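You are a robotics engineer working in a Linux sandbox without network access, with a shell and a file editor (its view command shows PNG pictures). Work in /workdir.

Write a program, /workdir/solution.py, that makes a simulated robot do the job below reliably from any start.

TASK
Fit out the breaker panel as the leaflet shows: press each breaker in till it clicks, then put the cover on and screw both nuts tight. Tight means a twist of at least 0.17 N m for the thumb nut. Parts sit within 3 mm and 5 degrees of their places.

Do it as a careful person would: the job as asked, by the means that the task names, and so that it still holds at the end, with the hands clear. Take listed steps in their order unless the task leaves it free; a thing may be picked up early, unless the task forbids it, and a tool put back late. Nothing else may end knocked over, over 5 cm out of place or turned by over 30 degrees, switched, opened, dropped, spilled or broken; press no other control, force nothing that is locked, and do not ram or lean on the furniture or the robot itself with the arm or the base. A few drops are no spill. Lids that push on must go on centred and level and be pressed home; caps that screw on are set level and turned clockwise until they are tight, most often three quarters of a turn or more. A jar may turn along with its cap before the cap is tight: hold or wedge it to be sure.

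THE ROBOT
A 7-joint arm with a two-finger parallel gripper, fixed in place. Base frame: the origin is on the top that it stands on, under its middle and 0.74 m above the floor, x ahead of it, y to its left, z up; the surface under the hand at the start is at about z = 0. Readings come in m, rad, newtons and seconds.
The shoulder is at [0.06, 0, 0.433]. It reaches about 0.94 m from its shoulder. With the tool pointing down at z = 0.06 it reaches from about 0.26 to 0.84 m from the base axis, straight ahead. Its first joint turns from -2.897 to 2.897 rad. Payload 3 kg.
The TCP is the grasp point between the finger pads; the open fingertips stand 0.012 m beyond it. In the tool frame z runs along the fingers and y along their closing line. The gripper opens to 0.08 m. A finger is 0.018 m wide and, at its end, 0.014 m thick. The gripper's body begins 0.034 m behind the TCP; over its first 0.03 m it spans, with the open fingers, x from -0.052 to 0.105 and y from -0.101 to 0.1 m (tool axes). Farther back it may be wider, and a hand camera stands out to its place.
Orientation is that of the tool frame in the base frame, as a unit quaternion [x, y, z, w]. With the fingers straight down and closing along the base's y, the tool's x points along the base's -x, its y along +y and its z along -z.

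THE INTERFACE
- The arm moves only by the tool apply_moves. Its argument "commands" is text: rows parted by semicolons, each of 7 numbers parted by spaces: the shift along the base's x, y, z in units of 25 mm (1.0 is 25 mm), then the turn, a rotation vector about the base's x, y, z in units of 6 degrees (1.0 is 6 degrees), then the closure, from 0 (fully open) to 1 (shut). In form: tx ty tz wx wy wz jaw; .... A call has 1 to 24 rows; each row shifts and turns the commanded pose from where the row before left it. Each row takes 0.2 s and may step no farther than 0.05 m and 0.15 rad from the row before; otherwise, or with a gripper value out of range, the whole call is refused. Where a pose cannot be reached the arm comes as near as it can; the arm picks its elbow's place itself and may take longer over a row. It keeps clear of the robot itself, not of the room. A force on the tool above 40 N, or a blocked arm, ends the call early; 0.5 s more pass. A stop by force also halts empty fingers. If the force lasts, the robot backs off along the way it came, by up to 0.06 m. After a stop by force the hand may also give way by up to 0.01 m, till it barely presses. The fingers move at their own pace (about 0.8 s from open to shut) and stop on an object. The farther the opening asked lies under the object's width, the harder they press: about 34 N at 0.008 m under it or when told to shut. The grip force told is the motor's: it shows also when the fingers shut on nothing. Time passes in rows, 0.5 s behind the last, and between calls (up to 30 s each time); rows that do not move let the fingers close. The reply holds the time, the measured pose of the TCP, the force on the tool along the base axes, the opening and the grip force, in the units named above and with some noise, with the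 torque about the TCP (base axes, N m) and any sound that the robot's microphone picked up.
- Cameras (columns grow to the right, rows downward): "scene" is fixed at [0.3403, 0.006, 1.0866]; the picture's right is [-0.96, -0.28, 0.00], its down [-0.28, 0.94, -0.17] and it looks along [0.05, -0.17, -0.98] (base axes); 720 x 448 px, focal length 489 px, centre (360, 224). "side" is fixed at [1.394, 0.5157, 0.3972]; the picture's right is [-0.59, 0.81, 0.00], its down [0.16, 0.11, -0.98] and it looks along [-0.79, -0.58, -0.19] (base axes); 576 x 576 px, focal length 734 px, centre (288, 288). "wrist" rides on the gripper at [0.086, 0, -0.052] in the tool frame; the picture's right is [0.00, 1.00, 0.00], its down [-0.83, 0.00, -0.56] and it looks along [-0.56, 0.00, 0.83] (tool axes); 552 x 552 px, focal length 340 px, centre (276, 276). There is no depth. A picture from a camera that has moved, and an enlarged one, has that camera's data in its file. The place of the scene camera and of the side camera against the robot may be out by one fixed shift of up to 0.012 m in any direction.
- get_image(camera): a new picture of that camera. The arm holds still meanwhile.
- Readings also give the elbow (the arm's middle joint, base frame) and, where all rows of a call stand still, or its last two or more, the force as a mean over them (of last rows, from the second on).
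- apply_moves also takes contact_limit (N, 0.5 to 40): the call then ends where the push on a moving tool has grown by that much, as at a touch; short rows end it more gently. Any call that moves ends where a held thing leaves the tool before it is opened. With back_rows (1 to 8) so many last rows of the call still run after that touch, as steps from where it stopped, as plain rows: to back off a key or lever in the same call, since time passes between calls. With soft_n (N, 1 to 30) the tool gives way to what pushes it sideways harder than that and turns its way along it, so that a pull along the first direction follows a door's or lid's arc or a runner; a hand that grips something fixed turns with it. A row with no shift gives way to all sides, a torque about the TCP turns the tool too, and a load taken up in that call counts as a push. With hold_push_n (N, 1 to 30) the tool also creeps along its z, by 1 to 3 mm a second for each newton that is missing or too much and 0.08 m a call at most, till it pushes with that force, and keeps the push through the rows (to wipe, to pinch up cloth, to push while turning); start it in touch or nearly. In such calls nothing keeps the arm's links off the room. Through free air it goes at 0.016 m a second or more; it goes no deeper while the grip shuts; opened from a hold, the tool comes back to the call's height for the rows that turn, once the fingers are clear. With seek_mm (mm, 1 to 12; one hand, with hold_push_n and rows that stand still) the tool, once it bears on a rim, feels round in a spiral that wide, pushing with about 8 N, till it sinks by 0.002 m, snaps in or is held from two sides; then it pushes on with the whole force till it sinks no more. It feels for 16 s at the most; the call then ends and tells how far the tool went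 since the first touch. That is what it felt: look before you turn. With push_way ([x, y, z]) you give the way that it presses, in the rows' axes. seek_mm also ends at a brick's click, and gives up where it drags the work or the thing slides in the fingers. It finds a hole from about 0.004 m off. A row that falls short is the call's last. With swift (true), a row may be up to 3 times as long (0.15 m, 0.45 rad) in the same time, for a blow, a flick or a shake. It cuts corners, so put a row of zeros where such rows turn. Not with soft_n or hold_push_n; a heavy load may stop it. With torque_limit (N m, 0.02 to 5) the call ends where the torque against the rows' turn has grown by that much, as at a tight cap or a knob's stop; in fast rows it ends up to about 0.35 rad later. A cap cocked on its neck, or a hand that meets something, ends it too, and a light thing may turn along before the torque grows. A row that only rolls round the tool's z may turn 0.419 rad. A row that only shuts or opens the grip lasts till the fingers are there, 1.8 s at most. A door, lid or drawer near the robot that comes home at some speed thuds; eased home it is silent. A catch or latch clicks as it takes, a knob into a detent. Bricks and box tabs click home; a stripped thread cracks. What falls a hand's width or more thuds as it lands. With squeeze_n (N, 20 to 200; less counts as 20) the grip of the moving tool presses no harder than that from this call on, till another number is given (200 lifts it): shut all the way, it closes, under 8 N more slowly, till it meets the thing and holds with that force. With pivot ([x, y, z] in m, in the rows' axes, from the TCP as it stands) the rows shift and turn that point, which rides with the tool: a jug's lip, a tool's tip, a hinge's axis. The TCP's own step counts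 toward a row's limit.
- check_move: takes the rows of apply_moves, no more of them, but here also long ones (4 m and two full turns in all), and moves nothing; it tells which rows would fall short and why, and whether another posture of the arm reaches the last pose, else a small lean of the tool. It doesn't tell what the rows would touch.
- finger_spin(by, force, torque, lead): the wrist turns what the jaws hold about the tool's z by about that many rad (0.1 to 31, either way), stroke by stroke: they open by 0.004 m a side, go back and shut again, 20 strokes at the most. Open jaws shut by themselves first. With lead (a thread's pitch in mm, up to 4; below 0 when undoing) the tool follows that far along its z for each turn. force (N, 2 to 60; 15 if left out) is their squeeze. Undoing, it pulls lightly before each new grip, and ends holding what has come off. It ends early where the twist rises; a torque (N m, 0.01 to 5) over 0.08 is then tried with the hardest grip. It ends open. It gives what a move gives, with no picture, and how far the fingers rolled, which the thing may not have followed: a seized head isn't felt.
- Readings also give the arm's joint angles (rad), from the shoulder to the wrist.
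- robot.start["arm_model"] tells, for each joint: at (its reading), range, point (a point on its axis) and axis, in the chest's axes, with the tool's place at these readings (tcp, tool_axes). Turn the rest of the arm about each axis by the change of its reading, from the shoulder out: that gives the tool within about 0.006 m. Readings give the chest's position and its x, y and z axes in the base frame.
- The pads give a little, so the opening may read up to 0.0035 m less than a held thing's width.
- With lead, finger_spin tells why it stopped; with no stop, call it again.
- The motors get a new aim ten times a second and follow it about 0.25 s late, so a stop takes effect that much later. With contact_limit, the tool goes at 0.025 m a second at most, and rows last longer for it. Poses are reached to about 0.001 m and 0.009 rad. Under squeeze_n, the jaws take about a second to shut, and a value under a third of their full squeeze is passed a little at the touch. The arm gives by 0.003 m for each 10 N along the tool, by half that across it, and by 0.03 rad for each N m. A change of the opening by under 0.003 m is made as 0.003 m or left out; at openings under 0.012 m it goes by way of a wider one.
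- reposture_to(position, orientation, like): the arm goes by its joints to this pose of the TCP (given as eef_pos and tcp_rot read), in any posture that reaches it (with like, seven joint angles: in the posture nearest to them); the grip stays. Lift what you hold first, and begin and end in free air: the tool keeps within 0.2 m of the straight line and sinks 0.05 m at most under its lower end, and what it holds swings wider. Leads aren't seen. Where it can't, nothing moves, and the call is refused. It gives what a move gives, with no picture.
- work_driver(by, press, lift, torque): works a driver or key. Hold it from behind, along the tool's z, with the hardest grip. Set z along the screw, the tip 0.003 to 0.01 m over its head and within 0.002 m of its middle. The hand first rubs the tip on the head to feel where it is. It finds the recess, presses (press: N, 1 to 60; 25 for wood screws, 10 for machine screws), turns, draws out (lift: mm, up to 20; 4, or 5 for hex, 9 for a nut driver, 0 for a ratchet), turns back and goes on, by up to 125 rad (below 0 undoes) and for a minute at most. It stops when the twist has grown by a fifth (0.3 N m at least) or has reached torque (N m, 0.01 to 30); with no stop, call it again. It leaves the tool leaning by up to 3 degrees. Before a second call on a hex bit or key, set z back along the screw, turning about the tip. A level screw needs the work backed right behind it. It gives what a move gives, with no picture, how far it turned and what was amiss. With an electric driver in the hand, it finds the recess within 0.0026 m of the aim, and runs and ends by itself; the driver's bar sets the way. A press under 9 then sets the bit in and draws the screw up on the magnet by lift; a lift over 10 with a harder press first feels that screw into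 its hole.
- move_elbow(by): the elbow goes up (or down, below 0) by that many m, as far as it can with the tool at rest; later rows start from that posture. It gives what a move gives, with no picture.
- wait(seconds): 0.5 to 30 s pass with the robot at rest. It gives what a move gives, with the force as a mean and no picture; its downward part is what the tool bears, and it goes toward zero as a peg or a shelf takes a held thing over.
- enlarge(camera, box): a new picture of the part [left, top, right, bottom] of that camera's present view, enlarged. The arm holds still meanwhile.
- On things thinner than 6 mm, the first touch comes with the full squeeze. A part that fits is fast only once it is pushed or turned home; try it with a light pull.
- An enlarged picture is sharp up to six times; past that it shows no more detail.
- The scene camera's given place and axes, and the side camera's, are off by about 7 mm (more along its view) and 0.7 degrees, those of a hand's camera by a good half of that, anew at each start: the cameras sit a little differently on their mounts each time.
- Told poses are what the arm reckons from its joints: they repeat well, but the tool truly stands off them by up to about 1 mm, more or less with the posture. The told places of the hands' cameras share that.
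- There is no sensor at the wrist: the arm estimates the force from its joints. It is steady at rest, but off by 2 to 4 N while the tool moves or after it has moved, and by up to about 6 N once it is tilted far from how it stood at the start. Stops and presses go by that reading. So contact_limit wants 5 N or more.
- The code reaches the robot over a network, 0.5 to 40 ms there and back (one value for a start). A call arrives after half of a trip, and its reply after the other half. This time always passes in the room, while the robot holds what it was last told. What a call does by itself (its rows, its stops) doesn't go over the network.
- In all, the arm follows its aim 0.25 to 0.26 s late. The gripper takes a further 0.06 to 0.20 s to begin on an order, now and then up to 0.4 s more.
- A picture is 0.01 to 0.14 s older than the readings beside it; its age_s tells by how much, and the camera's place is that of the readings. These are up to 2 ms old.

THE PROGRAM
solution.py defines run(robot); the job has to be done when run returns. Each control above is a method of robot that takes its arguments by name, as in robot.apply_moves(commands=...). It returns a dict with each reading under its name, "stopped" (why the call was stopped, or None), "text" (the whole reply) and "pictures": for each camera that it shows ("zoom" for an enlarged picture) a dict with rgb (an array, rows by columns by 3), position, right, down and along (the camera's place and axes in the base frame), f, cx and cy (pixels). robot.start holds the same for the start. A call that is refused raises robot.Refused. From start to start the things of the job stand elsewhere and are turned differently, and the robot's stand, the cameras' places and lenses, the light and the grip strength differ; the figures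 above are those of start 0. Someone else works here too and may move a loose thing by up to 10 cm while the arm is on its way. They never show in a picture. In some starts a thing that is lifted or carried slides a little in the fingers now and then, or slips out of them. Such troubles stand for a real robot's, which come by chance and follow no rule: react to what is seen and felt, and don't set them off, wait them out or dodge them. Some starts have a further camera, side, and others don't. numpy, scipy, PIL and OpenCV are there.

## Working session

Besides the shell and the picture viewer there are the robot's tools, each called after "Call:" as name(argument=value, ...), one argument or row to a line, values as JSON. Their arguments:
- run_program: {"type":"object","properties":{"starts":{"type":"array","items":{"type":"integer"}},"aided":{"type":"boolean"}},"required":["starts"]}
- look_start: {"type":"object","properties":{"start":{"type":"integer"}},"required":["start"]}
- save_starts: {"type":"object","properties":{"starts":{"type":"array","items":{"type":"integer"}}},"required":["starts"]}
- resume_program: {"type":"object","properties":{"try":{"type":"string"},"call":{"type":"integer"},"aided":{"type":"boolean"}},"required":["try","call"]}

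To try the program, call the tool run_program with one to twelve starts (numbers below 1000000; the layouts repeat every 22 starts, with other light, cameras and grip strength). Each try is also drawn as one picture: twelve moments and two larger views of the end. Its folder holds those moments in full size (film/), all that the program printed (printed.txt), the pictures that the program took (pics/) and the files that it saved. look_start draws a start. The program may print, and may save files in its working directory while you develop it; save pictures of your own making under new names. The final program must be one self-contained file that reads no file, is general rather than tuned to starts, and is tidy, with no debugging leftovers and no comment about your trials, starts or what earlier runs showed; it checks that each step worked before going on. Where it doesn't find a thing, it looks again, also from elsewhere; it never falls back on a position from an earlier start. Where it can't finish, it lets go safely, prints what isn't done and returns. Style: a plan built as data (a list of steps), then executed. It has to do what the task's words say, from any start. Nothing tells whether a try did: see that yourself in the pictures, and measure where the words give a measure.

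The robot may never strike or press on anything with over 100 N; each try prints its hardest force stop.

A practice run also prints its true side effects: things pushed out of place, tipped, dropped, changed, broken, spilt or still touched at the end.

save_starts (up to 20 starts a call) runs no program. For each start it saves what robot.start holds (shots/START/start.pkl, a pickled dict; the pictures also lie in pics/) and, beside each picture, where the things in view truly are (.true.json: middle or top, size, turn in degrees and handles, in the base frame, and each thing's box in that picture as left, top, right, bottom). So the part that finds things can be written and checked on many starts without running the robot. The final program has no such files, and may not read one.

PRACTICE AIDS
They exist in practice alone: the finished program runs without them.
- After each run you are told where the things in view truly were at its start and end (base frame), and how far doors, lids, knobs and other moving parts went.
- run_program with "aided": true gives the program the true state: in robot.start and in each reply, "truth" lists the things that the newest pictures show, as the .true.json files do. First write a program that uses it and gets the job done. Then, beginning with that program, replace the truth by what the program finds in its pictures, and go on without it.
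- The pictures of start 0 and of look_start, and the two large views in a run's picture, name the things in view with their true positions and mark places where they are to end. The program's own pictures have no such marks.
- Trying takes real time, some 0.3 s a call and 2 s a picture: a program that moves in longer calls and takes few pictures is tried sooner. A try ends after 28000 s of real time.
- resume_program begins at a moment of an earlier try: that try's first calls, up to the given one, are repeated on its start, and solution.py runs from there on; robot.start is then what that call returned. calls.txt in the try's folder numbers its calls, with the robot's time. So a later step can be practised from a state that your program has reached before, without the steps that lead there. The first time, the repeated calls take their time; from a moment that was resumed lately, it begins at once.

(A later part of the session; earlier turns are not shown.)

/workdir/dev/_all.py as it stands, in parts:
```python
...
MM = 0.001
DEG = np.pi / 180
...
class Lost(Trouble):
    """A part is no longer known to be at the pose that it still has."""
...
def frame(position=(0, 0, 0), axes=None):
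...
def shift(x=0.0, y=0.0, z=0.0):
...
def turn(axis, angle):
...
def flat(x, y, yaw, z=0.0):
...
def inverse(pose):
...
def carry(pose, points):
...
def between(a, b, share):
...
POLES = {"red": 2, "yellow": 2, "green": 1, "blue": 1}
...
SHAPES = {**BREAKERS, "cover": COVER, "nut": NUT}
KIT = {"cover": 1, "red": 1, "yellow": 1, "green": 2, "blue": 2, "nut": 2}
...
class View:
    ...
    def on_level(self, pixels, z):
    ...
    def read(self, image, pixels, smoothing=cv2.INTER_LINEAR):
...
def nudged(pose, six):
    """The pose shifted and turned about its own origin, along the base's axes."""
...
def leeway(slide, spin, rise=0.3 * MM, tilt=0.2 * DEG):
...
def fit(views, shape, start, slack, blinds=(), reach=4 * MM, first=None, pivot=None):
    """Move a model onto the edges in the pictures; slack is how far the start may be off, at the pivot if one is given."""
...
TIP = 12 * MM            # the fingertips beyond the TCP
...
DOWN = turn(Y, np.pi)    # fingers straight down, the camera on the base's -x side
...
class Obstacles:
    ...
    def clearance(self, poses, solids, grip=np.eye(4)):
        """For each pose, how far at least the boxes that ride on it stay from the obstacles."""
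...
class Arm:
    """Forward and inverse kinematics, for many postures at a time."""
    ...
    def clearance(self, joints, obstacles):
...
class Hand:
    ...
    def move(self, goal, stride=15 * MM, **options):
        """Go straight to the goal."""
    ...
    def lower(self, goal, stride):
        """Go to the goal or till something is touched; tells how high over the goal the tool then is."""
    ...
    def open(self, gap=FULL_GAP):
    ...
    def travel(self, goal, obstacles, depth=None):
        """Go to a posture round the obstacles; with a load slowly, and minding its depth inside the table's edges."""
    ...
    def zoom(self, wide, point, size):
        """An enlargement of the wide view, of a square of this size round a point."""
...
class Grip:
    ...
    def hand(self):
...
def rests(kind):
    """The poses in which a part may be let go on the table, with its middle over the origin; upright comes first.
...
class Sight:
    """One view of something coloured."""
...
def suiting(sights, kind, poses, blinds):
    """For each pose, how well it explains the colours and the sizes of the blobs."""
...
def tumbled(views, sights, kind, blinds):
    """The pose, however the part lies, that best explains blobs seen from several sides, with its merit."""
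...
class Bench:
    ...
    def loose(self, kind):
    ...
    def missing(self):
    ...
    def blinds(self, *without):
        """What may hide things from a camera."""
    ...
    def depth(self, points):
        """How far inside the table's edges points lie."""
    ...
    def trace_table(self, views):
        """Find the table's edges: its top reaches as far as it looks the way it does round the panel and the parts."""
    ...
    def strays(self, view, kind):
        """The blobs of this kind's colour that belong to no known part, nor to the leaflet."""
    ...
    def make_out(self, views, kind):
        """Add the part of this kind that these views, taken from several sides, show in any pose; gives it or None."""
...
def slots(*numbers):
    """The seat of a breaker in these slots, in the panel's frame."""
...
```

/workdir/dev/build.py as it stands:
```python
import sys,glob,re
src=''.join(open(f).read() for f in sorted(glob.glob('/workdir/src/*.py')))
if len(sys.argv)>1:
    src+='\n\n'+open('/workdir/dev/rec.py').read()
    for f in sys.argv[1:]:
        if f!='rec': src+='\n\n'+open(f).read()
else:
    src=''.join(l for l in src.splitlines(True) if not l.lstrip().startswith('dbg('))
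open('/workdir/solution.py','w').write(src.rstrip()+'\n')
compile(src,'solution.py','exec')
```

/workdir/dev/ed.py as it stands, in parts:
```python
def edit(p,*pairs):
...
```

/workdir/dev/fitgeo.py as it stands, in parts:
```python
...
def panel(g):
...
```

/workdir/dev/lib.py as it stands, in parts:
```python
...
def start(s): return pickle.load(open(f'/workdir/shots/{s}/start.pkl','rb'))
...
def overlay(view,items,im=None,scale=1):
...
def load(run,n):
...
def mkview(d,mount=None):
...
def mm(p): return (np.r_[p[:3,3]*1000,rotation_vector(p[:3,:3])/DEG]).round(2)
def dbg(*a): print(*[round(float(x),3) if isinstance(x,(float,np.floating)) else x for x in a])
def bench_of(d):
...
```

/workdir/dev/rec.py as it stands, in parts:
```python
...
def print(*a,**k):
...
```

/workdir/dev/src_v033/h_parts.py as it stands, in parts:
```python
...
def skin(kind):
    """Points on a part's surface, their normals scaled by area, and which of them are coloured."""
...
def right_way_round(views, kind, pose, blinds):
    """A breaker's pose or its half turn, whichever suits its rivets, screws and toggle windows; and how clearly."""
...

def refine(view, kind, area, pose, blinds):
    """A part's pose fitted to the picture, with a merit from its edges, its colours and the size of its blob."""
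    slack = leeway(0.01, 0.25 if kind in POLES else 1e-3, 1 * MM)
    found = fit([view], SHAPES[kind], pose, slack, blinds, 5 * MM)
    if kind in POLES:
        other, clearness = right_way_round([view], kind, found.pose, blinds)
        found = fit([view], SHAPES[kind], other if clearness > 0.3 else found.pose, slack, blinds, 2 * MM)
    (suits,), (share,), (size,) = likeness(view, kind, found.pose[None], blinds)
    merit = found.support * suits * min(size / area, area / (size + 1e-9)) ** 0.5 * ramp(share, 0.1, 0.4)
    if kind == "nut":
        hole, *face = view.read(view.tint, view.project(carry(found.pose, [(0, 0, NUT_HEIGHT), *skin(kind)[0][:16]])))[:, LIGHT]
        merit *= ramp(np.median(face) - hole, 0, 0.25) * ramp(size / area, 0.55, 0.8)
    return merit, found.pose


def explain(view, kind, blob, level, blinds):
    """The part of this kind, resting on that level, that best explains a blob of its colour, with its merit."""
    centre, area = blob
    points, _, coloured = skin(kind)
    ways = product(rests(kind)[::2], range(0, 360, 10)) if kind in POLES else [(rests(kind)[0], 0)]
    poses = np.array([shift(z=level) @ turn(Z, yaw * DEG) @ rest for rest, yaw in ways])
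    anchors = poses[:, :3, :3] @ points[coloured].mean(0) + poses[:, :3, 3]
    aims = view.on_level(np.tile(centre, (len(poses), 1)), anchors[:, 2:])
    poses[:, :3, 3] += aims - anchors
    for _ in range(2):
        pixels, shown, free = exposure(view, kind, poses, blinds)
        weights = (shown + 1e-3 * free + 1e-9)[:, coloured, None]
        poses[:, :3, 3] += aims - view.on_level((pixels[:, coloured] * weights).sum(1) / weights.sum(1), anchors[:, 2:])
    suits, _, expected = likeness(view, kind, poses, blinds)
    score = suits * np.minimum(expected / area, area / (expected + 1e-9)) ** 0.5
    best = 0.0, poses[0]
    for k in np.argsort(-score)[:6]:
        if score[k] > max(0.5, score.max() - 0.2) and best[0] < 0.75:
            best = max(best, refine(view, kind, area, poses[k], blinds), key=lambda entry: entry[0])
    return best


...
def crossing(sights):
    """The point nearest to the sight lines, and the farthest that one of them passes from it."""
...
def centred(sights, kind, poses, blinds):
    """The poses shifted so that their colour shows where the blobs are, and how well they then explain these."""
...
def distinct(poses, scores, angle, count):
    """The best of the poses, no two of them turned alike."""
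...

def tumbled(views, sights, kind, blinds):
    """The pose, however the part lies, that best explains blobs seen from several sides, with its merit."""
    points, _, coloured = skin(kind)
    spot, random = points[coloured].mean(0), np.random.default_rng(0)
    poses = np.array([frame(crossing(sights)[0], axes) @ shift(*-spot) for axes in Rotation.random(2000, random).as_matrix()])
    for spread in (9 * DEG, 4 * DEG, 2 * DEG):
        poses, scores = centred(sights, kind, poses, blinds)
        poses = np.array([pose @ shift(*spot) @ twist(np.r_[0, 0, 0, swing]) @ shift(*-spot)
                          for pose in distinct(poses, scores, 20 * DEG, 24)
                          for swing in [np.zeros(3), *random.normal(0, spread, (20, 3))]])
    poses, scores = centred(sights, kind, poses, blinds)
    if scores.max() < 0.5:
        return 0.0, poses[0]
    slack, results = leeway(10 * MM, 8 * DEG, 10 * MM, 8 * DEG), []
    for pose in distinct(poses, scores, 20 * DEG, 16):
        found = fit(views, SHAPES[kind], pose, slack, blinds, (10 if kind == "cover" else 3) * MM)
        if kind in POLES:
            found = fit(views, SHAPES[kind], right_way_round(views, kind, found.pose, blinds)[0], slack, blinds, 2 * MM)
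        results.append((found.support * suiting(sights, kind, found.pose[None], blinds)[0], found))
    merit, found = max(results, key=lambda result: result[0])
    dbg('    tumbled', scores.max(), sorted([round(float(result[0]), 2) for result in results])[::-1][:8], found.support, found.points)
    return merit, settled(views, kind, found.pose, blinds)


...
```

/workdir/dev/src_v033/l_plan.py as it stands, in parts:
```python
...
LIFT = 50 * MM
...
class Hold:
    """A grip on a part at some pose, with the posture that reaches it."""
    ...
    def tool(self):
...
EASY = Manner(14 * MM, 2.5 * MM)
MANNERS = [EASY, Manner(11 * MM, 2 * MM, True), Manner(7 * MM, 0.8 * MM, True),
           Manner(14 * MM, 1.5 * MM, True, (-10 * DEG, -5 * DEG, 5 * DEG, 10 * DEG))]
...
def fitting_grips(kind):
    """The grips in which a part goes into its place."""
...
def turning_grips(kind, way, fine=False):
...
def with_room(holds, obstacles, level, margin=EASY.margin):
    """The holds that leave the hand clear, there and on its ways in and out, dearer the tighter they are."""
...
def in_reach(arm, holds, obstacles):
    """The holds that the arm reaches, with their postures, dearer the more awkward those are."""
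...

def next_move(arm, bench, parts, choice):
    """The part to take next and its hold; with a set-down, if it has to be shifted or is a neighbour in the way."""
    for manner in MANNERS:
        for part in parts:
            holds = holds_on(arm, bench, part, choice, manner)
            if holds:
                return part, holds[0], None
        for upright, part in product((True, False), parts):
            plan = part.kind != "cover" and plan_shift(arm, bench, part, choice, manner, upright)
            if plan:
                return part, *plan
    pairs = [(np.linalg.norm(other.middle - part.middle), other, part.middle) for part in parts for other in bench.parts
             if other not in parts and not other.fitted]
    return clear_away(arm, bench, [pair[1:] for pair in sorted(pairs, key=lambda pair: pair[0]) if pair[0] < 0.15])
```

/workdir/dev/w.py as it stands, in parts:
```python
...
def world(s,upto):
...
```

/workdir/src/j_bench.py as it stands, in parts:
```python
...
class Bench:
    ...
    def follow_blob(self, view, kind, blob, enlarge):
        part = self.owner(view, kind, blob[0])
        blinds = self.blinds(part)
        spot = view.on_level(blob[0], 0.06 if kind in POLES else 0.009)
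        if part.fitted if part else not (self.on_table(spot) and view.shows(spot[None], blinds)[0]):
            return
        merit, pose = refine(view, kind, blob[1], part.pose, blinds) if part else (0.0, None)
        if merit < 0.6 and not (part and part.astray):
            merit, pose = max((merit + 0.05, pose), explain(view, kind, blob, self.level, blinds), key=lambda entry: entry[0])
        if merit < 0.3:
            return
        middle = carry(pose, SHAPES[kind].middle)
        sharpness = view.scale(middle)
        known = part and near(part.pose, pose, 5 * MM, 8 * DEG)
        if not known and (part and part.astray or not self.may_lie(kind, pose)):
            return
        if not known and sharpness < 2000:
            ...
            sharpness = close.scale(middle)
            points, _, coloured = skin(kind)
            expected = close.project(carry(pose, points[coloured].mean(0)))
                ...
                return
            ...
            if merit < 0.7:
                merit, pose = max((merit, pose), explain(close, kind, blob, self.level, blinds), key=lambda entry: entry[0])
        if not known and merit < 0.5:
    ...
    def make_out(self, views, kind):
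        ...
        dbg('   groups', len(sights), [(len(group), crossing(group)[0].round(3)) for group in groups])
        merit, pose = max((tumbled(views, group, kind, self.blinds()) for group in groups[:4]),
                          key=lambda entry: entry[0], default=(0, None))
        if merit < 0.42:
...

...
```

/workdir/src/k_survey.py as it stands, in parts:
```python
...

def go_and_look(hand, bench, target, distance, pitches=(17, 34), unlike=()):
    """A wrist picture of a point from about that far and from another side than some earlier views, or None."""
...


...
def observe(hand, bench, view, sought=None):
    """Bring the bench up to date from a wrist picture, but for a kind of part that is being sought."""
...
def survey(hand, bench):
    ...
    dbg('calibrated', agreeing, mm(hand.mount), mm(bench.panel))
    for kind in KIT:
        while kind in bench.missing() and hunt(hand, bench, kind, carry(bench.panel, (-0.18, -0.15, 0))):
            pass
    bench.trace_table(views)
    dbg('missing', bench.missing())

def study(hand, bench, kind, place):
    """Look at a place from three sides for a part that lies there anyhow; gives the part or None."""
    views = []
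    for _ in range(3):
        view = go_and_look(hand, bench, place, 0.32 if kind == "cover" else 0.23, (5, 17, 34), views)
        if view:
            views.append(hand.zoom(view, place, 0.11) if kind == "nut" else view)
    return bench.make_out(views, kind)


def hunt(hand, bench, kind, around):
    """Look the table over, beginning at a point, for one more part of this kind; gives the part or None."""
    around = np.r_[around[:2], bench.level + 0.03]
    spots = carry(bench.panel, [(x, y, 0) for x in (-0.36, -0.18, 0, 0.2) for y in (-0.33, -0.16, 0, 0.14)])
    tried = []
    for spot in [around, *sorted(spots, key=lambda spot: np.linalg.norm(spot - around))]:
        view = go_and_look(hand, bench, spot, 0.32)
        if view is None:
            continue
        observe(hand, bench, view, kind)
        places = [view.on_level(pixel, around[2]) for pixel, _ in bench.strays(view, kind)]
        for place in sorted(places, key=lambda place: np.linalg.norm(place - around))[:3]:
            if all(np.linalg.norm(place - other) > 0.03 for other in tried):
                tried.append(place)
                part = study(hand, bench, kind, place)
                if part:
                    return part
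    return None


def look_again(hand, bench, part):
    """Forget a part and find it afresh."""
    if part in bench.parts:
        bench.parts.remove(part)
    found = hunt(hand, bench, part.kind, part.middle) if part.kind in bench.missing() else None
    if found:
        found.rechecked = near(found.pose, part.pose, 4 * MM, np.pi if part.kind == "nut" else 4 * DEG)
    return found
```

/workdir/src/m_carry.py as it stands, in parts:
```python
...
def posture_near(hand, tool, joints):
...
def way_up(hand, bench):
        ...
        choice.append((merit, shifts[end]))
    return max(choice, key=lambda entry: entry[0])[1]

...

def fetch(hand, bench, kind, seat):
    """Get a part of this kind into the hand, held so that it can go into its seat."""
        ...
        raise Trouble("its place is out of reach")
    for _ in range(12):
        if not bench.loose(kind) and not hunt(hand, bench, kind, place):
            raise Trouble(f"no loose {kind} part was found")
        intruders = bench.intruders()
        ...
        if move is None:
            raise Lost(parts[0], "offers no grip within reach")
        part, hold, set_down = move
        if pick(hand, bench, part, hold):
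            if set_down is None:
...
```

View /workdir/v/a.png

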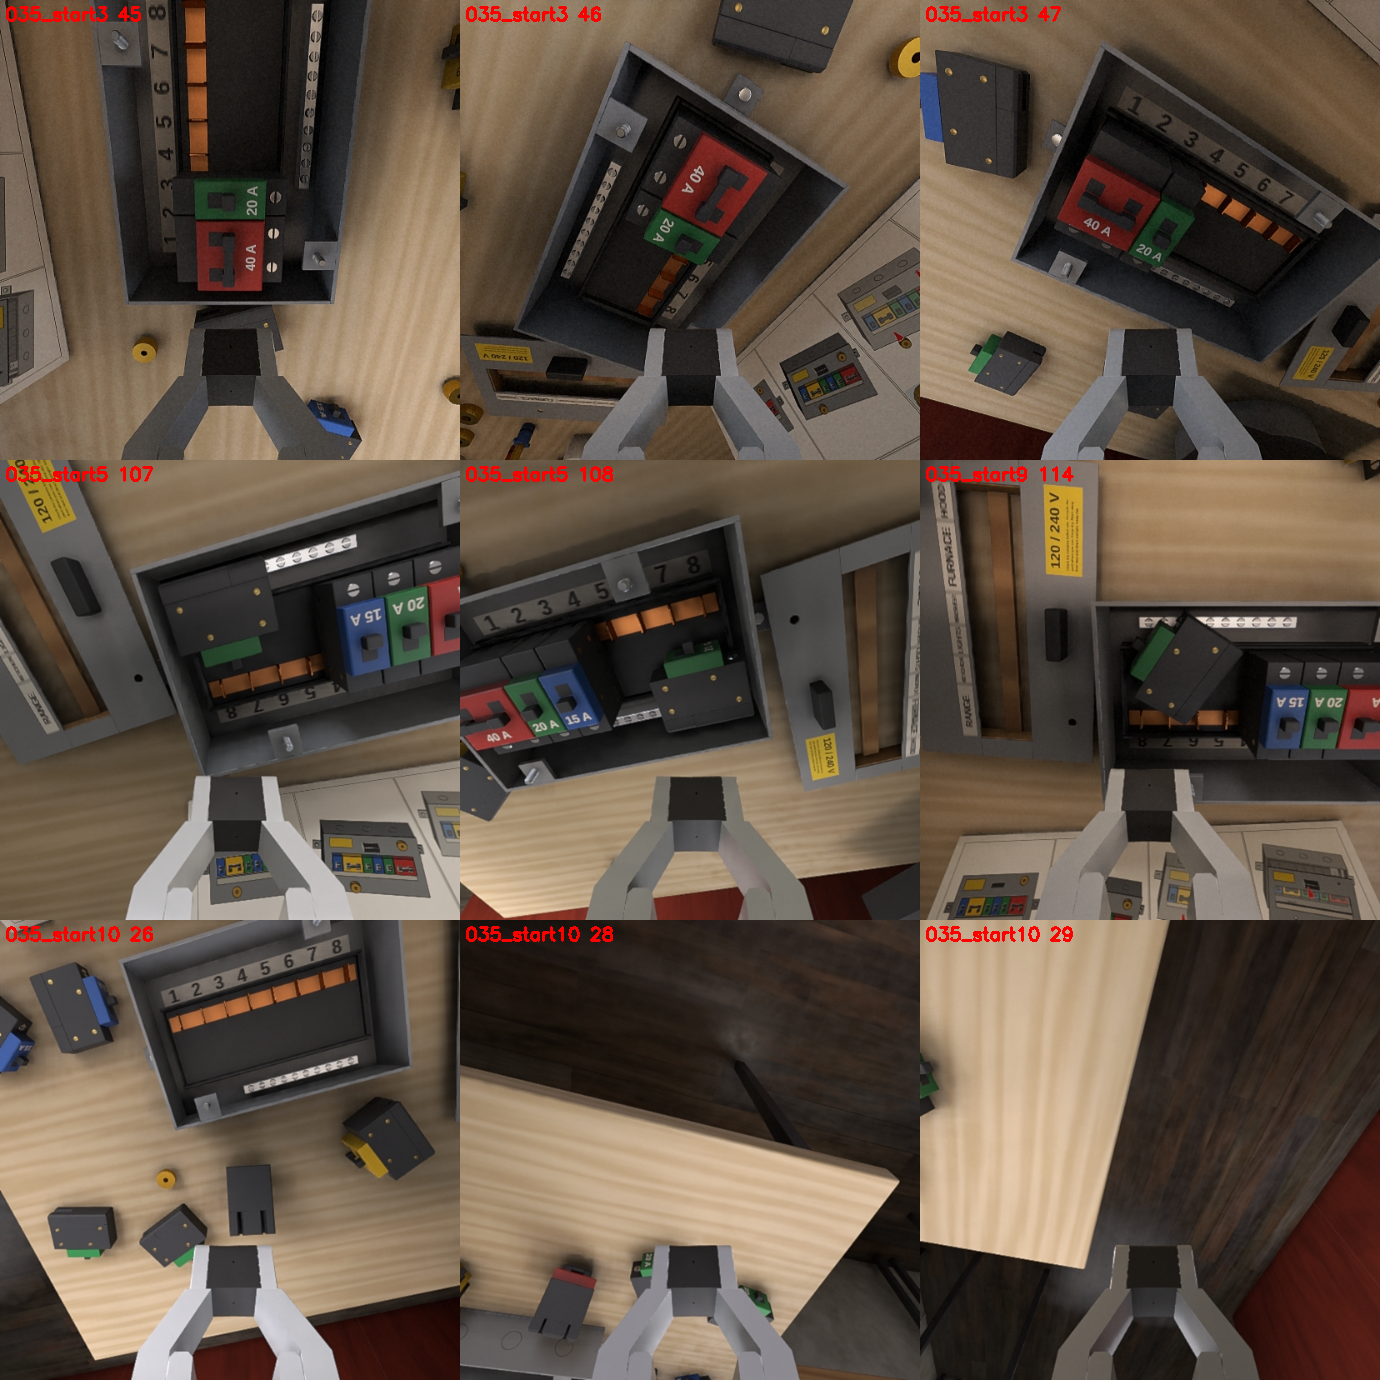

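```bash
cd /workdir; cat > dev/t_seat.py <<'E'
exec(open('dev/lib.py').read())
run='runs/035_start3'
D=[load(run,n) for n in (45,46,47)]; V=[mkview(d) for d in D]; b=bench_of(D[0])
print([(p.kind,p.fitted) for p in b.parts])
goal=b.panel@slots(3); blinds=b.blinds()
sights=[Sight(v,bl) for v in V for bl in b.strays(v,'green')]
f=fit(V,SHAPES['green'],goal,leeway(3*MM,2*DEG,3*MM,2*DEG),blinds,2*MM); print(f.support,f.points,mm(inverse(goal)@f.pose),suiting(sights,'green',f.pose[None],blinds))
m,p=tumbled(V,sights,'green',blinds); print(m,mm(inverse(goal)@p))
cv2.imwrite('v/a.png',np.vstack([np.hstack([overlay(v,[(SHAPES['green'],q)],scale=2)[300:800,300:800] for v in V]) for q in (f.pose,p)]))
E
python3 dev/t_seat.py
```

```text
[('red', True), ('blue', False), ('yellow', False), ('nut', False), ('nut', False), ('green', False), ('blue', False), ('cover', False)]
0.8180854 490 [ 0.54 -0.26  1.04 -0.28 -0.26 -0.3 ] [0.698]
    tumbled 0.799 [0.35, 0.35, 0.35, 0.31, 0.31, 0.3, 0.3, 0.29] 0.441 497
0.3489041970135417 [-2.69 -6.3   0.02 -6.63  3.67 -5.4 ]
```

View /workdir/v/a.png

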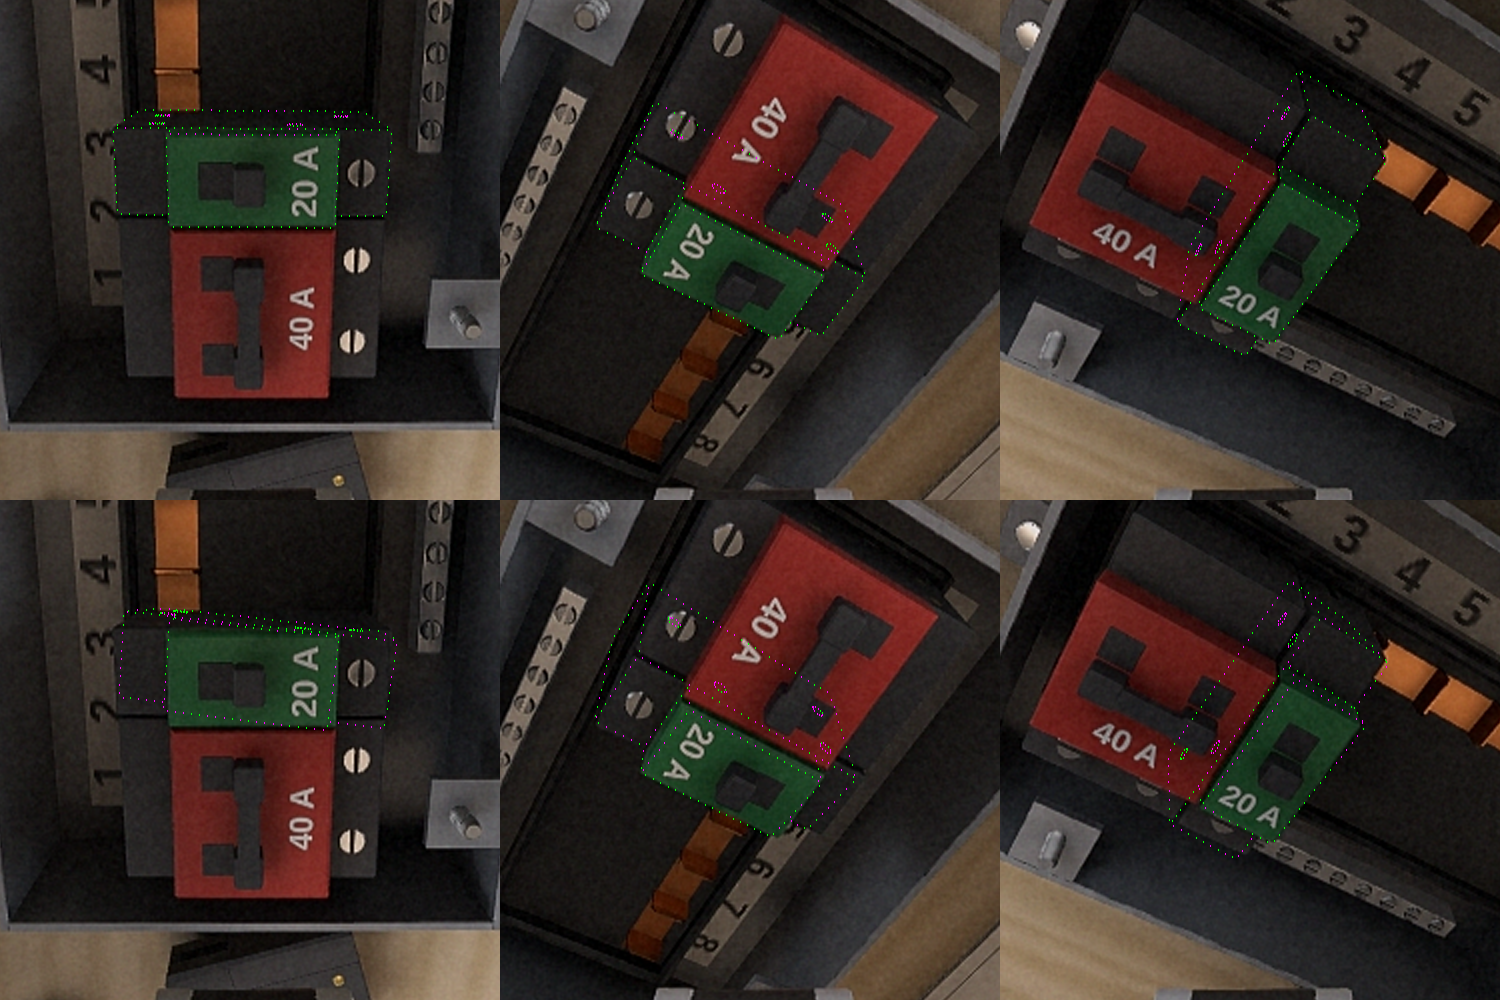

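```bash
cd /workdir; cat > /tmp/e.py <<'E'
exec(open('/workdir/dev/ed.py').read())
edit('h_parts.py',
(("def tumbled(",None),'''def swung(pose, pivot, swing):
    """The pose turned by a rotation vector about one of its own points."""
    return nudged(pose @ shift(*pivot), np.r_[0, 0, 0, swing]) @ shift(*-pivot)


def swing_to_level(kind, pose):
    """The least turn that lays a part on one of its faces."""
    up = max((side * axis for axis in pose[:3, :3].T[2 * (kind not in POLES):] for side in (-1, 1)), key=lambda axis: axis[2])
    return np.cross(up, Z) / np.sinc(np.arccos(min(up[2], 1)) / np.pi)


def tumbled(views, sights, kind, blinds):
    """The pose, however the part lies, that best explains blobs seen from several sides, with its merit."""
    points, _, coloured = skin(kind)
    spot, random = points[coloured].mean(0), np.random.default_rng(0)
    poses = np.array([frame(crossing(sights)[0], axes) @ shift(*-spot) for axes in Rotation.random(2000, random).as_matrix()])
    for spread in (9 * DEG, 4 * DEG, 2 * DEG):
        poses, scores = centred(sights, kind, poses, blinds)
        poses = np.array([swung(pose, spot, swing) for pose in distinct(poses, scores, 20 * DEG, 24)
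                          for swing in [np.zeros(3), *random.normal(0, spread, (20, 3))]])
    poses, scores = centred(sights, kind, poses, blinds)
    if scores.max() < 0.5:
        return 0.0, poses[0]

    def tried(pose):
        slack = leeway(10 * MM, 8 * DEG, 10 * MM, 8 * DEG)
        found = fit(views, SHAPES[kind], pose, slack, blinds, (10 if kind == "cover" else 3) * MM)
        if kind in POLES:
            found = fit(views, SHAPES[kind], right_way_round(views, kind, found.pose, blinds)[0], slack, blinds, 2 * MM)
        return found.support * suiting(sights, kind, found.pose[None], blinds)[0], found.pose

    starts = list(distinct(poses, scores, 20 * DEG, 16))
    starts += [swung(pose, spot, swing) for pose in starts for swing in [swing_to_level(kind, pose)] if swing @ swing < 0.15]
    results = [tried(pose) for pose in starts]
    for spread in (5 * DEG, 3 * DEG, 2 * DEG):
        merit, pose = best_of(results)
        results += [tried(swung(pose, spot, swing)) for swing in random.normal(0, spread, (8 * (merit < 0.7), 3))]
    merit, pose = best_of(results)
    dbg('    tumbled', scores.max(), sorted([round(float(result[0]), 2) for result in results])[::-1][:8])
    return merit, settled(views, kind, pose, blinds)


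def settled(views, kind, pose, blinds):
    """The pose fitted once more; it is made level if the pictures agree with that."""
    shape = SHAPES[kind]
    free = fit(views, shape, pose, leeway(5 * MM, 4 * DEG, 5 * MM, 4 * DEG), blinds, 2 * MM)
    swing = swing_to_level(kind, free.pose)
    if np.linalg.norm(swing) > (15 if kind == "nut" else 1 if kind == "cover" else 5) * DEG:
        return free.pose
    level = fit(views, shape, swung(free.pose, shape.middle, swing), leeway(5 * MM, 4 * DEG, 5 * MM, 0.05 * DEG), blinds, 2 * MM)
    return level.pose if level.support > free.support - 0.08 else free.pose


'''),
("def refine(view",'''def best_of(results):
    """The best of some pairs of a merit and a pose."""
    return max(results, key=lambda result: result[0], default=(0.0, None))


def refine(view'''),
("best = max(best, refine(view, kind, area, poses[k], blinds), key=lambda entry: entry[0])","best = best_of([best, refine(view, kind, area, poses[k], blinds)])"))
edit('j_bench.py',
("max((merit + 0.05, pose), explain(view, kind, blob, self.level, blinds), key=lambda entry: entry[0])","best_of([(merit + 0.05, pose), explain(view, kind, blob, self.level, blinds)])"),
("max((merit, pose), explain(close, kind, blob, self.level, blinds), key=lambda entry: entry[0])","best_of([(merit, pose), explain(close, kind, blob, self.level, blinds)])"),
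("""max((tumbled(views, group, kind, self.blinds()) for group in groups[:4]),
                          key=lambda entry: entry[0], default=(0, None))""","best_of(tumbled(views, group, kind, self.blinds()) for group in groups[:4])"))
edit('m_carry.py',("max(choice, key=lambda entry: entry[0])[1]","best_of(choice)[1]"))
E
python3 /tmp/e.py; time python3 dev/t_seat.py; ls -d runs/026*; (timeout 550 python3 dev/t_any.py red $(ls -d runs/026* | sed 's/.*start//' | head -3) > /tmp/any1.txt 2>&1 &) ; timeout 550 python3 dev/t_any.py red $(ls -d runs/026* | sed 's/.*start//' | tail -3) > /tmp/any2.txt 2>&1; sleep 5; cat /tmp/any1.txt /tmp/any2.txt
```

```text
[('red', True), ('blue', False), ('yellow', False), ('nut', False), ('nut', False), ('green', False), ('blue', False), ('cover', False)]
0.8180854 490 [ 0.54 -0.26  1.04 -0.28 -0.26 -0.3 ] [0.698]
    tumbled 0.802 [0.57, 0.57, 0.57, 0.57, 0.57, 0.57, 0.57, 0.57]
0.5724672226311466 [ 0.41 -0.1   1.05 -0.09 -0.11 -0.28]
runs/026_start0
runs/026_start10
runs/026_start14
runs/026_start17
runs/026_start3
runs/026_start9
0 green 80 off [ 0.1 -0.  -0.1] tilt 81 81 16s
0 yellow 88 off [ 0.2  0.7 -0.4] tilt 116 116 15s
0 cover 94 off [ 0.9  0.3 -0.1] tilt 9 9 19s
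10 green 87 off [-0.1  1.   0.1] tilt 91 92 14s
10 yellow 93 off [-0.3  1.   0.3] tilt 19 20 26s
10 blue 99 off [-0.4  0.5  0.3] tilt 80 80 18s
10 cover 106 off [-0.1  1.5 -0.8] tilt 25 25 15s
14 green 96 off [-0.3  0.4 -0.5] tilt 78 79 13s
14 blue 102 off [-0.3  0.1  0. ] tilt 90 90 13s
14 cover 108 off [ 0.   0.2 -0.1] tilt 5 5 28s
17 yellow 78 off [-0.7 -0.7 -1.2] tilt 51 51 25s
17 blue 84 off [-0.  -0.1  0.2] tilt 90 90 12s
17 cover 91 off [-0.7 -0.2 -0.2] tilt 24 24 17s
3 green 98 off [ 0.9 -0.4 -0.6] tilt 85 85 10s
3 blue 104 off [ 0.8 -0.1 -0.6] tilt 90 90 19s
3 cover 110 off [ 1.  -0.3 -0.3] tilt 21 21 31s
9 green 98 off [ 0.8 -0.8 -1. ] tilt 83 84 15s
9 yellow 104 off [ 1.  -0.5 -0.1] tilt 109 110 24s
9 cover 110 off [ 0.5 -1.2 -0.2] tilt 22 22 22s
real	0m12.891s
user	0m14.928s
sys	0m1.111s
```

```bash
cd /workdir; cat > /tmp/e.py <<'E'
exec(open('/workdir/dev/ed.py').read())
edit('k_survey.py',
("def go_and_look(hand, bench, target, distance, pitches=(17, 34), unlike=()):",'''STEEP, SLANT = (17, 34), (-15, -5)      # leans of the hand, in degrees, for a look from above and from the side


def go_and_look(hand, bench, target, distance, pitches=STEEP, unlike=()):'''),
("""    for kind in KIT:
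        while kind in bench.missing() and hunt(hand, bench, kind, carry(bench.panel, (-0.18, -0.15, 0))):
            pass
""","""    take_stock(hand, bench)
"""),
(("def study(","def look_again("),'''def study(hand, bench, kind, place):
    """Look at a place from several sides for a part that lies there anyhow; gives the part or None."""
    views = []
    for distance, pitches in ((0.23, (5, *STEEP)), (0.28, SLANT)):
        for _ in range(3):
            view = go_and_look(hand, bench, place, 0.32 if kind == "cover" else distance, pitches, views)
            if view:
                views.append(hand.zoom(view, place, 0.11) if kind == "nut" else view)
        part = bench.make_out(views, kind)
        if part:
            return part
    return None


def hunt(hand, bench, kind, around):
    """Look the table over, beginning at a point, for one more part of this kind; gives the part or None."""
    around = np.r_[around[:2], bench.level + 0.03]
    spots = carry(bench.panel, [(x, y, 0) for x in (-0.36, -0.18, 0, 0.2) for y in (-0.33, -0.16, 0, 0.14)])
    spots = sorted(spots, key=lambda spot: np.linalg.norm(spot - around))
    views, tried = [], []
    for pitches, spot in [(STEEP, around), *[(SLANT, around)] * 2, *product((STEEP, SLANT), spots)]:
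        view = go_and_look(hand, bench, spot, 0.32, pitches, views[-2:] if pitches is SLANT else ())
        if view is None:
            continue
        views.append(view)
        observe(hand, bench, view, kind)
        places = [view.on_level(pixel, around[2]) for pixel, _ in bench.strays(view, kind)]
        for place in sorted(places, key=lambda place: np.linalg.norm(place - around))[:3]:
            if all(np.linalg.norm(place - other) > 0.03 for other in tried):
                tried.append(place)
                part = study(hand, bench, kind, place)
                if part:
                    return part
    return None


def take_stock(hand, bench):
    """Hunt for the parts of the kit that are not known to be anywhere."""
    for kind in KIT:
        while kind in bench.missing() and hunt(hand, bench, kind, carry(bench.panel, (-0.1, -0.1, 0))):
            pass


'''))
edit('l_plan.py',
("def next_move(",'''def plan_drag(arm, bench, part):
    """A hold of the shut fingertips on a lying part, and the shift that brings it to where it can be taken; or None."""
    things, obstacles, body = bench.obstacles(part, table=False), bench.obstacles(part), part.shape.hull[0]
    axis = np.abs(part.pose[2, :3]).argmax()
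    if abs(part.pose[2, axis]) < 0.9 or part.kind in POLES and part.pose[2, 2] > 0.9:
        return None
    top = carry(part.pose, body.mean(0)) + (body[1, axis] - body[0, axis]) / 2 / abs(part.pose[2, axis]) * Z
    ways = np.array([[shift(length * np.cos(angle), length * np.sin(angle)) for length in np.arange(0, 85, 6) * MM]
                     for angle in np.arange(16) * np.pi / 8])
    room = things.clearance(shift(z=10 * MM) @ ways @ part.pose, part.shape.hull).reshape(16, -1)
    inside = bench.depth(ways[..., :3, 3] + part.middle)
    free = np.minimum.accumulate((room > min(room[0, 0] - MM, MM)) & (inside > min(inside[0, 0] - MM, 0.06)), axis=1)
    choice = {id(grip): grip for way in range(len(rests(part.kind))) for grip in turning_grips(part.kind, way)}.values()
    choice = [grip for grip in choice if part.pose[2, :3] @ grip.pose[:3, 2] < -0.8 and grip.width < 70 * MM]
    ends = with_room([Hold(grip, way @ part.pose, grip.cost + 10 * np.linalg.norm(way[:3, 3]))
                      for way in ways[:, 2::2][free[:, 2::2]] for grip in choice], things, bench.level)
    tips = [Grip(inverse(part.pose) @ flat(*top[:2], yaw * DEG, top[2] + TIP) @ DOWN @ turn(Y, lean * DEG), 0, abs(lean) / 20, 0)
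            for yaw in range(0, 360, 15) for lean in (0, -15, 15)]
    touches = in_reach(arm, with_room([Hold(tip, part.pose, tip.cost) for tip in tips], things, bench.level), obstacles)
    for end in in_reach(arm, ends[:200], obstacles):
        for touch in touches:
            track = [between(part.pose, end.pose, share) @ touch.grip.pose for share in (0.25, 0.5, 0.75, 1)]
            if things.clearance(track, touch.grip.hand).min() > EASY.margin:
                return touch, end.pose @ inverse(part.pose)
    return None


def next_move('''))
edit('m_carry.py',
("def fetch(",'''def drag(hand, bench, part):
    """Draw a part that offers no grip to a roomier place, with the shut fingertips pressed on it."""
    plan = part.kind != "cover" and plan_drag(hand.arm, bench, part)
    if not plan:
        raise Lost(part, "offers no grip within reach")
    touch, way = plan
    dbg('drag', part.kind, part.middle, way[:3, 3], 'lean', np.arccos(min(1, -touch.tool[2, 2])) / DEG)
    hand.open(0)
    hand.travel(posture_near(hand, shift(z=LIFT) @ touch.tool, touch.joints), bench.obstacles())
    if abs(hand.lower(shift(z=-6 * MM) @ touch.tool, 3 * MM) - 6 * MM) < 5 * MM:
        dbg('  touched', (hand.pose - touch.tool)[:3, 3] / MM, hand.force)
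        hand.move(way @ hand.pose, 2 * MM, hold_push_n=8)
        dbg('  dragged', (hand.pose - way @ touch.tool)[:3, 3] / MM, hand.force)
    hand.move(shift(z=LIFT) @ hand.pose)
    look_again(hand, bench, part)


def fetch('''),
("""    for _ in range(12):
        if not bench.loose(kind) and not hunt(hand, bench, kind, place):
""","""    take_stock(hand, bench)
    for _ in range(12):
        if not bench.loose(kind):
"""),
("""            raise Lost(parts[0], "offers no grip within reach")
        part, hold, set_down = move
""","""            drag(hand, bench, parts[0])
            continue
        part, hold, set_down = move
"""))
E
python3 /tmp/e.py; cat dev/w.py | head -40; cat > dev/t_box.py <<'E'
exec(open('dev/lib.py').read())
import sys
for run,n,pose in (('035_start5',109,None),('035_start9',116,None),('035_start10',0,None)):
    if n==0: continue
    D=[load('runs/'+run,k) for k in range(n-2,n+1)]; V=[mkview(d) for d in D]; b=bench_of(D[0]); b.trace_table([mkview(load('runs/'+run,k),D[0]['mount']) for k in range(1,7)])
    p=b.make_out(V,'green'); arm=Arm(start(int(run.split('start')[1]))); print(mm(inverse(b.panel)@p.pose@shift(*p.shape.middle)))
    pickle.dump(b,open(f'dev/stuck/{run}.pkl','wb'))
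    t=time.time(); r=plan_drag(arm,b,p); print(r and (r[1][:3,3]@b.panel[:3,:3],r[0].cost),time.time()-t)
    if r:
        p.pose=r[1]@p.pose
        m=next_move(arm,b,[p],fitting_grips('green')); print(m and (m[1].grip.width,m[1].grip.play,m[1].cost,m[1].tool[2,2]))
E
python3 dev/t_box.py
```

```text
exec(open('/workdir/dev/lib.py').read())
import sys
W=pickle.load(open('dev/worlds.pkl','rb'))
E=pickle.load(open('dev/edges.pkl','rb'))
def lean(h): return np.degrees(np.arccos(min(1,-h.tool[2,2])))
def kind_of(step): return step.details[0] if len(step.details)==2 else 'cover' if step.action is fit_cover else 'nut'
def world(s,upto):
    pan,leaf,parts=W[s]; b=Bench(); b.panel=pan; b.leaflet=leaf; b.parts=[Part(k,p) for k,p in parts]; arm=Arm(start(s))
    b.edges=E[s]
    for step in PLAN[1:upto]:
        L=b.loose(kind_of(step))
        if L: L[0].pose=pan@step.details[-1]; L[0].fitted=True
    return arm,b,b.loose(kind_of(PLAN[upto]))[0]
def plot(b,extra=(),name='v/a.png',pts=()):
    im=np.full((700,900,3),255,np.uint8); back=inverse(b.panel)
    def px(p): q=carry(back,p); return np.c_[450+q[...,0]*1000,330-q[...,1]*1000].astype(np.int32)
    for pose,solids,c in [(np.eye(4),FIXTURES[2:4],(90,90,90)),(b.panel,PANEL.hull,(0,0,0)),(b.leaflet,LEAFLET.solids,(200,150,0))]+[(p.pose,p.shape.hull,dict(red=(0,0,255),green=(0,160,0),blue=(255,0,0),yellow=(0,200,220),nut=(0,120,200),cover=(128,128,128))[p.kind]) for p in b.parts]+list(extra):
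        for s in solids: cv2.polylines(im,[cv2.convexHull(px(carry(pose,corners(s))))],True,c,1)
    for r in (.3,.5,.7,.85): cv2.circle(im,tuple(int(x) for x in px(np.array([[.06,0,0]]))[0]),int(r*1000),(220,220,220),1)
    for p in pts: cv2.circle(im,tuple(int(x) for x in px(np.array([p]))[0]),3,(255,0,255),-1)
    return im
   groups 3 [(3, array([0.469, 0.065, 0.041]))]
    tumbled 0.944 [0.73, 0.73, 0.73, 0.73, 0.73, 0.73, 0.73, 0.73]
   made out green 0.735 False [0.454 0.081 0.035] 90.001
[ 72.27 -30.08  33.66 -69.14  69.36  69.33]
(array([0.   , 0.036, 0.   ]), np.float64(3.481471212002804e-05)) 1.9096503257751465
(np.float64(0.065), 0.014, np.float64(1.4388040015624515), np.float64(-0.9999999996731775))
   groups 3 [(3, array([0.255, 0.37 , 0.041]))]
    tumbled 0.939 [0.72, 0.72, 0.45, 0.43, 0.39, 0.38, 0.35, 0.33]
   made out green 0.724 False [0.266 0.388 0.032] 85.439
[ 61.32 -30.13  32.33  18.94  84.73 -30.64]
None 1.3618183135986328
```

```bash
cd /workdir; cat > /tmp/e.py <<'E'
exec(open('/workdir/dev/ed.py').read())
edit('l_plan.py',
(("def plan_drag(","def next_move("),'''def free_slides(bench, part):
    """The level shifts by which a part can be slid without meeting anything or nearing the table's edge."""
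    slides = np.array([[shift(length * np.cos(angle), length * np.sin(angle)) for length in np.arange(0, 85, 6) * MM]
                       for angle in np.arange(16) * np.pi / 8])
    room = bench.obstacles(part, table=False).clearance(shift(z=10 * MM) @ slides @ part.pose, part.shape.hull).reshape(16, -1)
    inside = bench.depth(slides[..., :3, 3] + part.middle)
    free = np.minimum.accumulate((room > min(room[0, 0] - MM, MM)) & (inside > min(inside[0, 0] - MM, 0.06)), axis=1)
    return slides[:, 2::2][free[:, 2::2]]


def plan_drag(arm, bench, part, manner):
    """A hold of the shut fingertips on a lying part, and the shift that brings it to where it can be taken; or None."""
    things, obstacles, body = bench.obstacles(part, table=False), bench.obstacles(part), part.shape.hull[0]
    axis = np.abs(part.pose[2, :3]).argmax()
    if abs(part.pose[2, axis]) < 0.9 or part.kind == "cover" or part.kind in POLES and part.pose[2, 2] > 0.9:
        return None
    top = carry(part.pose, body.mean(0)) + (body[1, axis] - body[0, axis]) / 2 / abs(part.pose[2, axis]) * Z
    tips = [Grip(inverse(part.pose) @ flat(*top[:2], yaw * DEG, top[2] + TIP) @ DOWN @ turn(Y, lean * DEG), 0, abs(lean) / 20, 0)
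            for yaw in range(0, 360, 15) for lean in (0, -15, 15)]
    touches = in_reach(arm, with_room([Hold(tip, part.pose, tip.cost) for tip in tips], things, bench.level), obstacles)
    choice = {id(grip): replace(grip, play=manner.play) for way in range(len(rests(part.kind)))
              for grip in turning_grips(part.kind, way, manner.fine) if part.pose[2, :3] @ grip.pose[:3, 2] < -0.8}
    ends = with_room([Hold(grip, slide @ part.pose, grip.cost + 10 * np.linalg.norm(slide[:3, 3]))
                      for slide in free_slides(bench, part) for grip in choice.values()], things, bench.level, manner.margin)
    for end, touch in product(in_reach(arm, ends[:200], obstacles), touches):
        track = [between(part.pose, end.pose, share) @ touch.grip.pose for share in (0.25, 0.5, 0.75, 1)]
        if things.clearance(track, touch.grip.hand).min() > EASY.margin:
            return touch, end.pose @ inverse(part.pose)
    return None


'''))
edit('m_carry.py',
("""plan = part.kind != "cover" and plan_drag(hand.arm, bench, part)""","""plan = next(filter(None, (plan_drag(hand.arm, bench, part, manner) for manner in MANNERS[:3])), None)"""))
E
python3 /tmp/e.py; cat > dev/t_box.py <<'E'
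exec(open('dev/w.py').read())
def attempt(arm,b,p,tag):
    t=time.time(); ch=fitting_grips(p.kind); out=[]
    for k in range(3):
        m=next_move(arm,b,[p],ch)
        if m: out.append('grip w%d play%d lean%d'%(m[1].grip.width*1000,m[1].grip.play*1000,lean(m[1]))+(' other' if m[0] is not p else '')); break
        r=next(filter(None,(plan_drag(arm,b,p,man) for man in MANNERS[:3])),None)
        if not r: out.append('STUCK'); break
        out.append('drag %s'%(r[1][:3,3]@b.panel[:3,:3]*1000)[:2].round()); p.pose=r[1]@p.pose
    print(tag,out,'%.0fs'%(time.time()-t),flush=True)
if sys.argv[1]=='real':
    for run in ('035_start5','035_start9'):
        b=pickle.load(open(f'dev/stuck/{run}.pkl','rb')); attempt(Arm(start(int(run.split('start')[1]))),b,b.parts[-1],run)
else:
  for n in range(int(sys.argv[1]),int(sys.argv[2])):
    rng=np.random.default_rng(n); s=int(rng.integers(22)); upto=int(rng.integers(1,6)); arm,b,p=world(s,upto)
    for _ in range(3000):
        way=int(rng.choice([1,1,2,2,3,4])); pose=b.panel@flat(rng.uniform(-.1,.1),rng.uniform(-.05,.05),rng.uniform(0,6.3),0.021)@rests(p.kind)[way]
        if b.obstacles(p,table=False).clearance(shift(z=3*MM)@pose,p.shape.hull)[0]>0: break
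    else: continue
    p.pose=pose; p.astray=True
    attempt(arm,b,p,(n,s,upto,p.kind,way,(carry(inverse(b.panel),p.middle)[:2]*1000).round()))
E
python3 dev/t_box.py real; (timeout 500 python3 dev/t_box.py 0 20 > /tmp/b1.txt 2>&1 &) ; timeout 500 python3 dev/t_box.py 20 40 > /tmp/b2.txt 2>&1; cat /tmp/b1.txt /tmp/b2.txt
```

```text
035_start5 ['drag [ 0. 36.]', 'grip w65 play14 lean0'] 9s
035_start9 ['drag [-0. 36.]', 'grip w76 play14 lean7'] 5s
(0, 18, 4, 'green', 4, array([73.,  4.])) ['grip w24 play14 lean44'] 2s
(1, 10, 3, 'blue', 4, array([55., 11.])) ['grip w24 play14 lean44'] 2s
(2, 18, 2, 'green', 1, array([ 46., -31.])) ['grip w65 play14 lean14'] 3s
(3, 17, 1, 'red', 1, array([-13.,  -2.])) ['grip w44 play14 lean20'] 3s
(4, 15, 5, 'yellow', 3, array([ 64., -22.])) ['grip w49 play14 lean29'] 2s
(5, 14, 5, 'yellow', 4, array([ 69., -13.])) ['grip w49 play14 lean45'] 2s
(6, 9, 3, 'blue', 2, array([27., 17.])) ['grip w65 play14 lean0'] 3s
(7, 20, 4, 'green', 3, array([ 55., -27.])) ['grip w24 play14 lean45'] 2s
(8, 15, 2, 'green', 1, array([ -4., -26.])) ['grip w52 play11 lean4'] 5s
(9, 9, 5, 'yellow', 4, array([69., -0.])) ['grip w49 play14 lean29'] 2s
(10, 17, 5, 'yellow', 2, array([ 66., -31.])) ['grip w24 play14 lean10 other'] 15s
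(11, 2, 1, 'red', 3, array([ 24., -13.])) ['grip w49 play14 lean30'] 2s
(12, 13, 2, 'green', 3, array([59., 16.])) ['grip w24 play14 lean44'] 2s
(13, 19, 5, 'yellow', 3, array([ 62., -24.])) ['grip w49 play14 lean29'] 2s
(14, 3, 5, 'yellow', 2, array([74.,  3.])) ['grip w65 play14 lean0'] 3s
(15, 20, 4, 'green', 1, array([55., -8.])) ['grip w76 play14 lean45 other'] 3s
(16, 11, 3, 'blue', 4, array([ 60., -32.])) ['grip w24 play14 lean45'] 2s
(17, 16, 5, 'yellow', 3, array([ 52., -21.])) ['grip w49 play14 lean30'] 2s
(18, 19, 2, 'green', 3, array([13., 14.])) ['grip w24 play14 lean45'] 2s
(19, 12, 3, 'blue', 2, array([63.,  2.])) ['grip w65 play11 lean19'] 4s
(20, 19, 2, 'green', 4, array([-10.,  14.])) ['grip w24 play14 lean44'] 3s
(21, 6, 4, 'green', 2, array([52., 11.])) ['grip w76 play14 lean0'] 4s
(22, 16, 2, 'green', 1, array([11., 11.])) ['grip w65 play14 lean15'] 3s
(23, 0, 4, 'green', 2, array([ 71., -30.])) ['drag [-0. 36.]', 'grip w65 play14 lean14'] 7s
(24, 8, 2, 'green', 3, array([15.,  1.])) ['grip w24 play14 lean45'] 2s
(25, 11, 1, 'red', 4, array([-57., -13.])) ['grip w49 play14 lean45'] 2s
(26, 18, 3, 'blue', 3, array([ 40., -26.])) ['grip w24 play14 lean29'] 2s
(27, 0, 4, 'green', 1, array([ 51., -23.])) ['drag [14. 33.]', 'grip w52 play14 lean0'] 5s
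(28, 14, 5, 'yellow', 2, array([68.,  9.])) ['grip w65 play14 lean0'] 5s
(29, 20, 1, 'red', 2, array([68., -8.])) ['grip w76 play14 lean45'] 2s
(30, 2, 2, 'green', 2, array([ 74., -17.])) ['grip w52 play14 lean0'] 3s
(31, 12, 5, 'yellow', 2, array([74., 16.])) ['drag [  0. -24.]', 'grip w76 play14 lean29'] 8s
(32, 19, 1, 'red', 4, array([-25., -18.])) ['grip w49 play14 lean29'] 2s
(33, 19, 3, 'blue', 1, array([66., 31.])) ['grip w24 play14 lean10 other'] 10s
(34, 1, 1, 'red', 1, array([-51.,  15.])) ['grip w44 play14 lean20'] 2s
(35, 2, 2, 'green', 3, array([ 96., -14.])) ['grip w24 play14 lean44'] 2s
(36, 8, 1, 'red', 2, array([2., 4.])) ['grip w44 play14 lean20'] 2s
(37, 3, 4, 'green', 4, array([53.,  5.])) ['grip w24 play14 lean30'] 2s
(38, 5, 3, 'blue', 1, array([44., 13.])) ['grip w65 play14 lean15'] 5s
(39, 21, 3, 'blue', 1, array([54.,  1.])) ['grip w65 play14 lean15'] 5s
```

```bash
cd /workdir; python3 dev/build.py dev/e11.py
```

```text
(no output)
```

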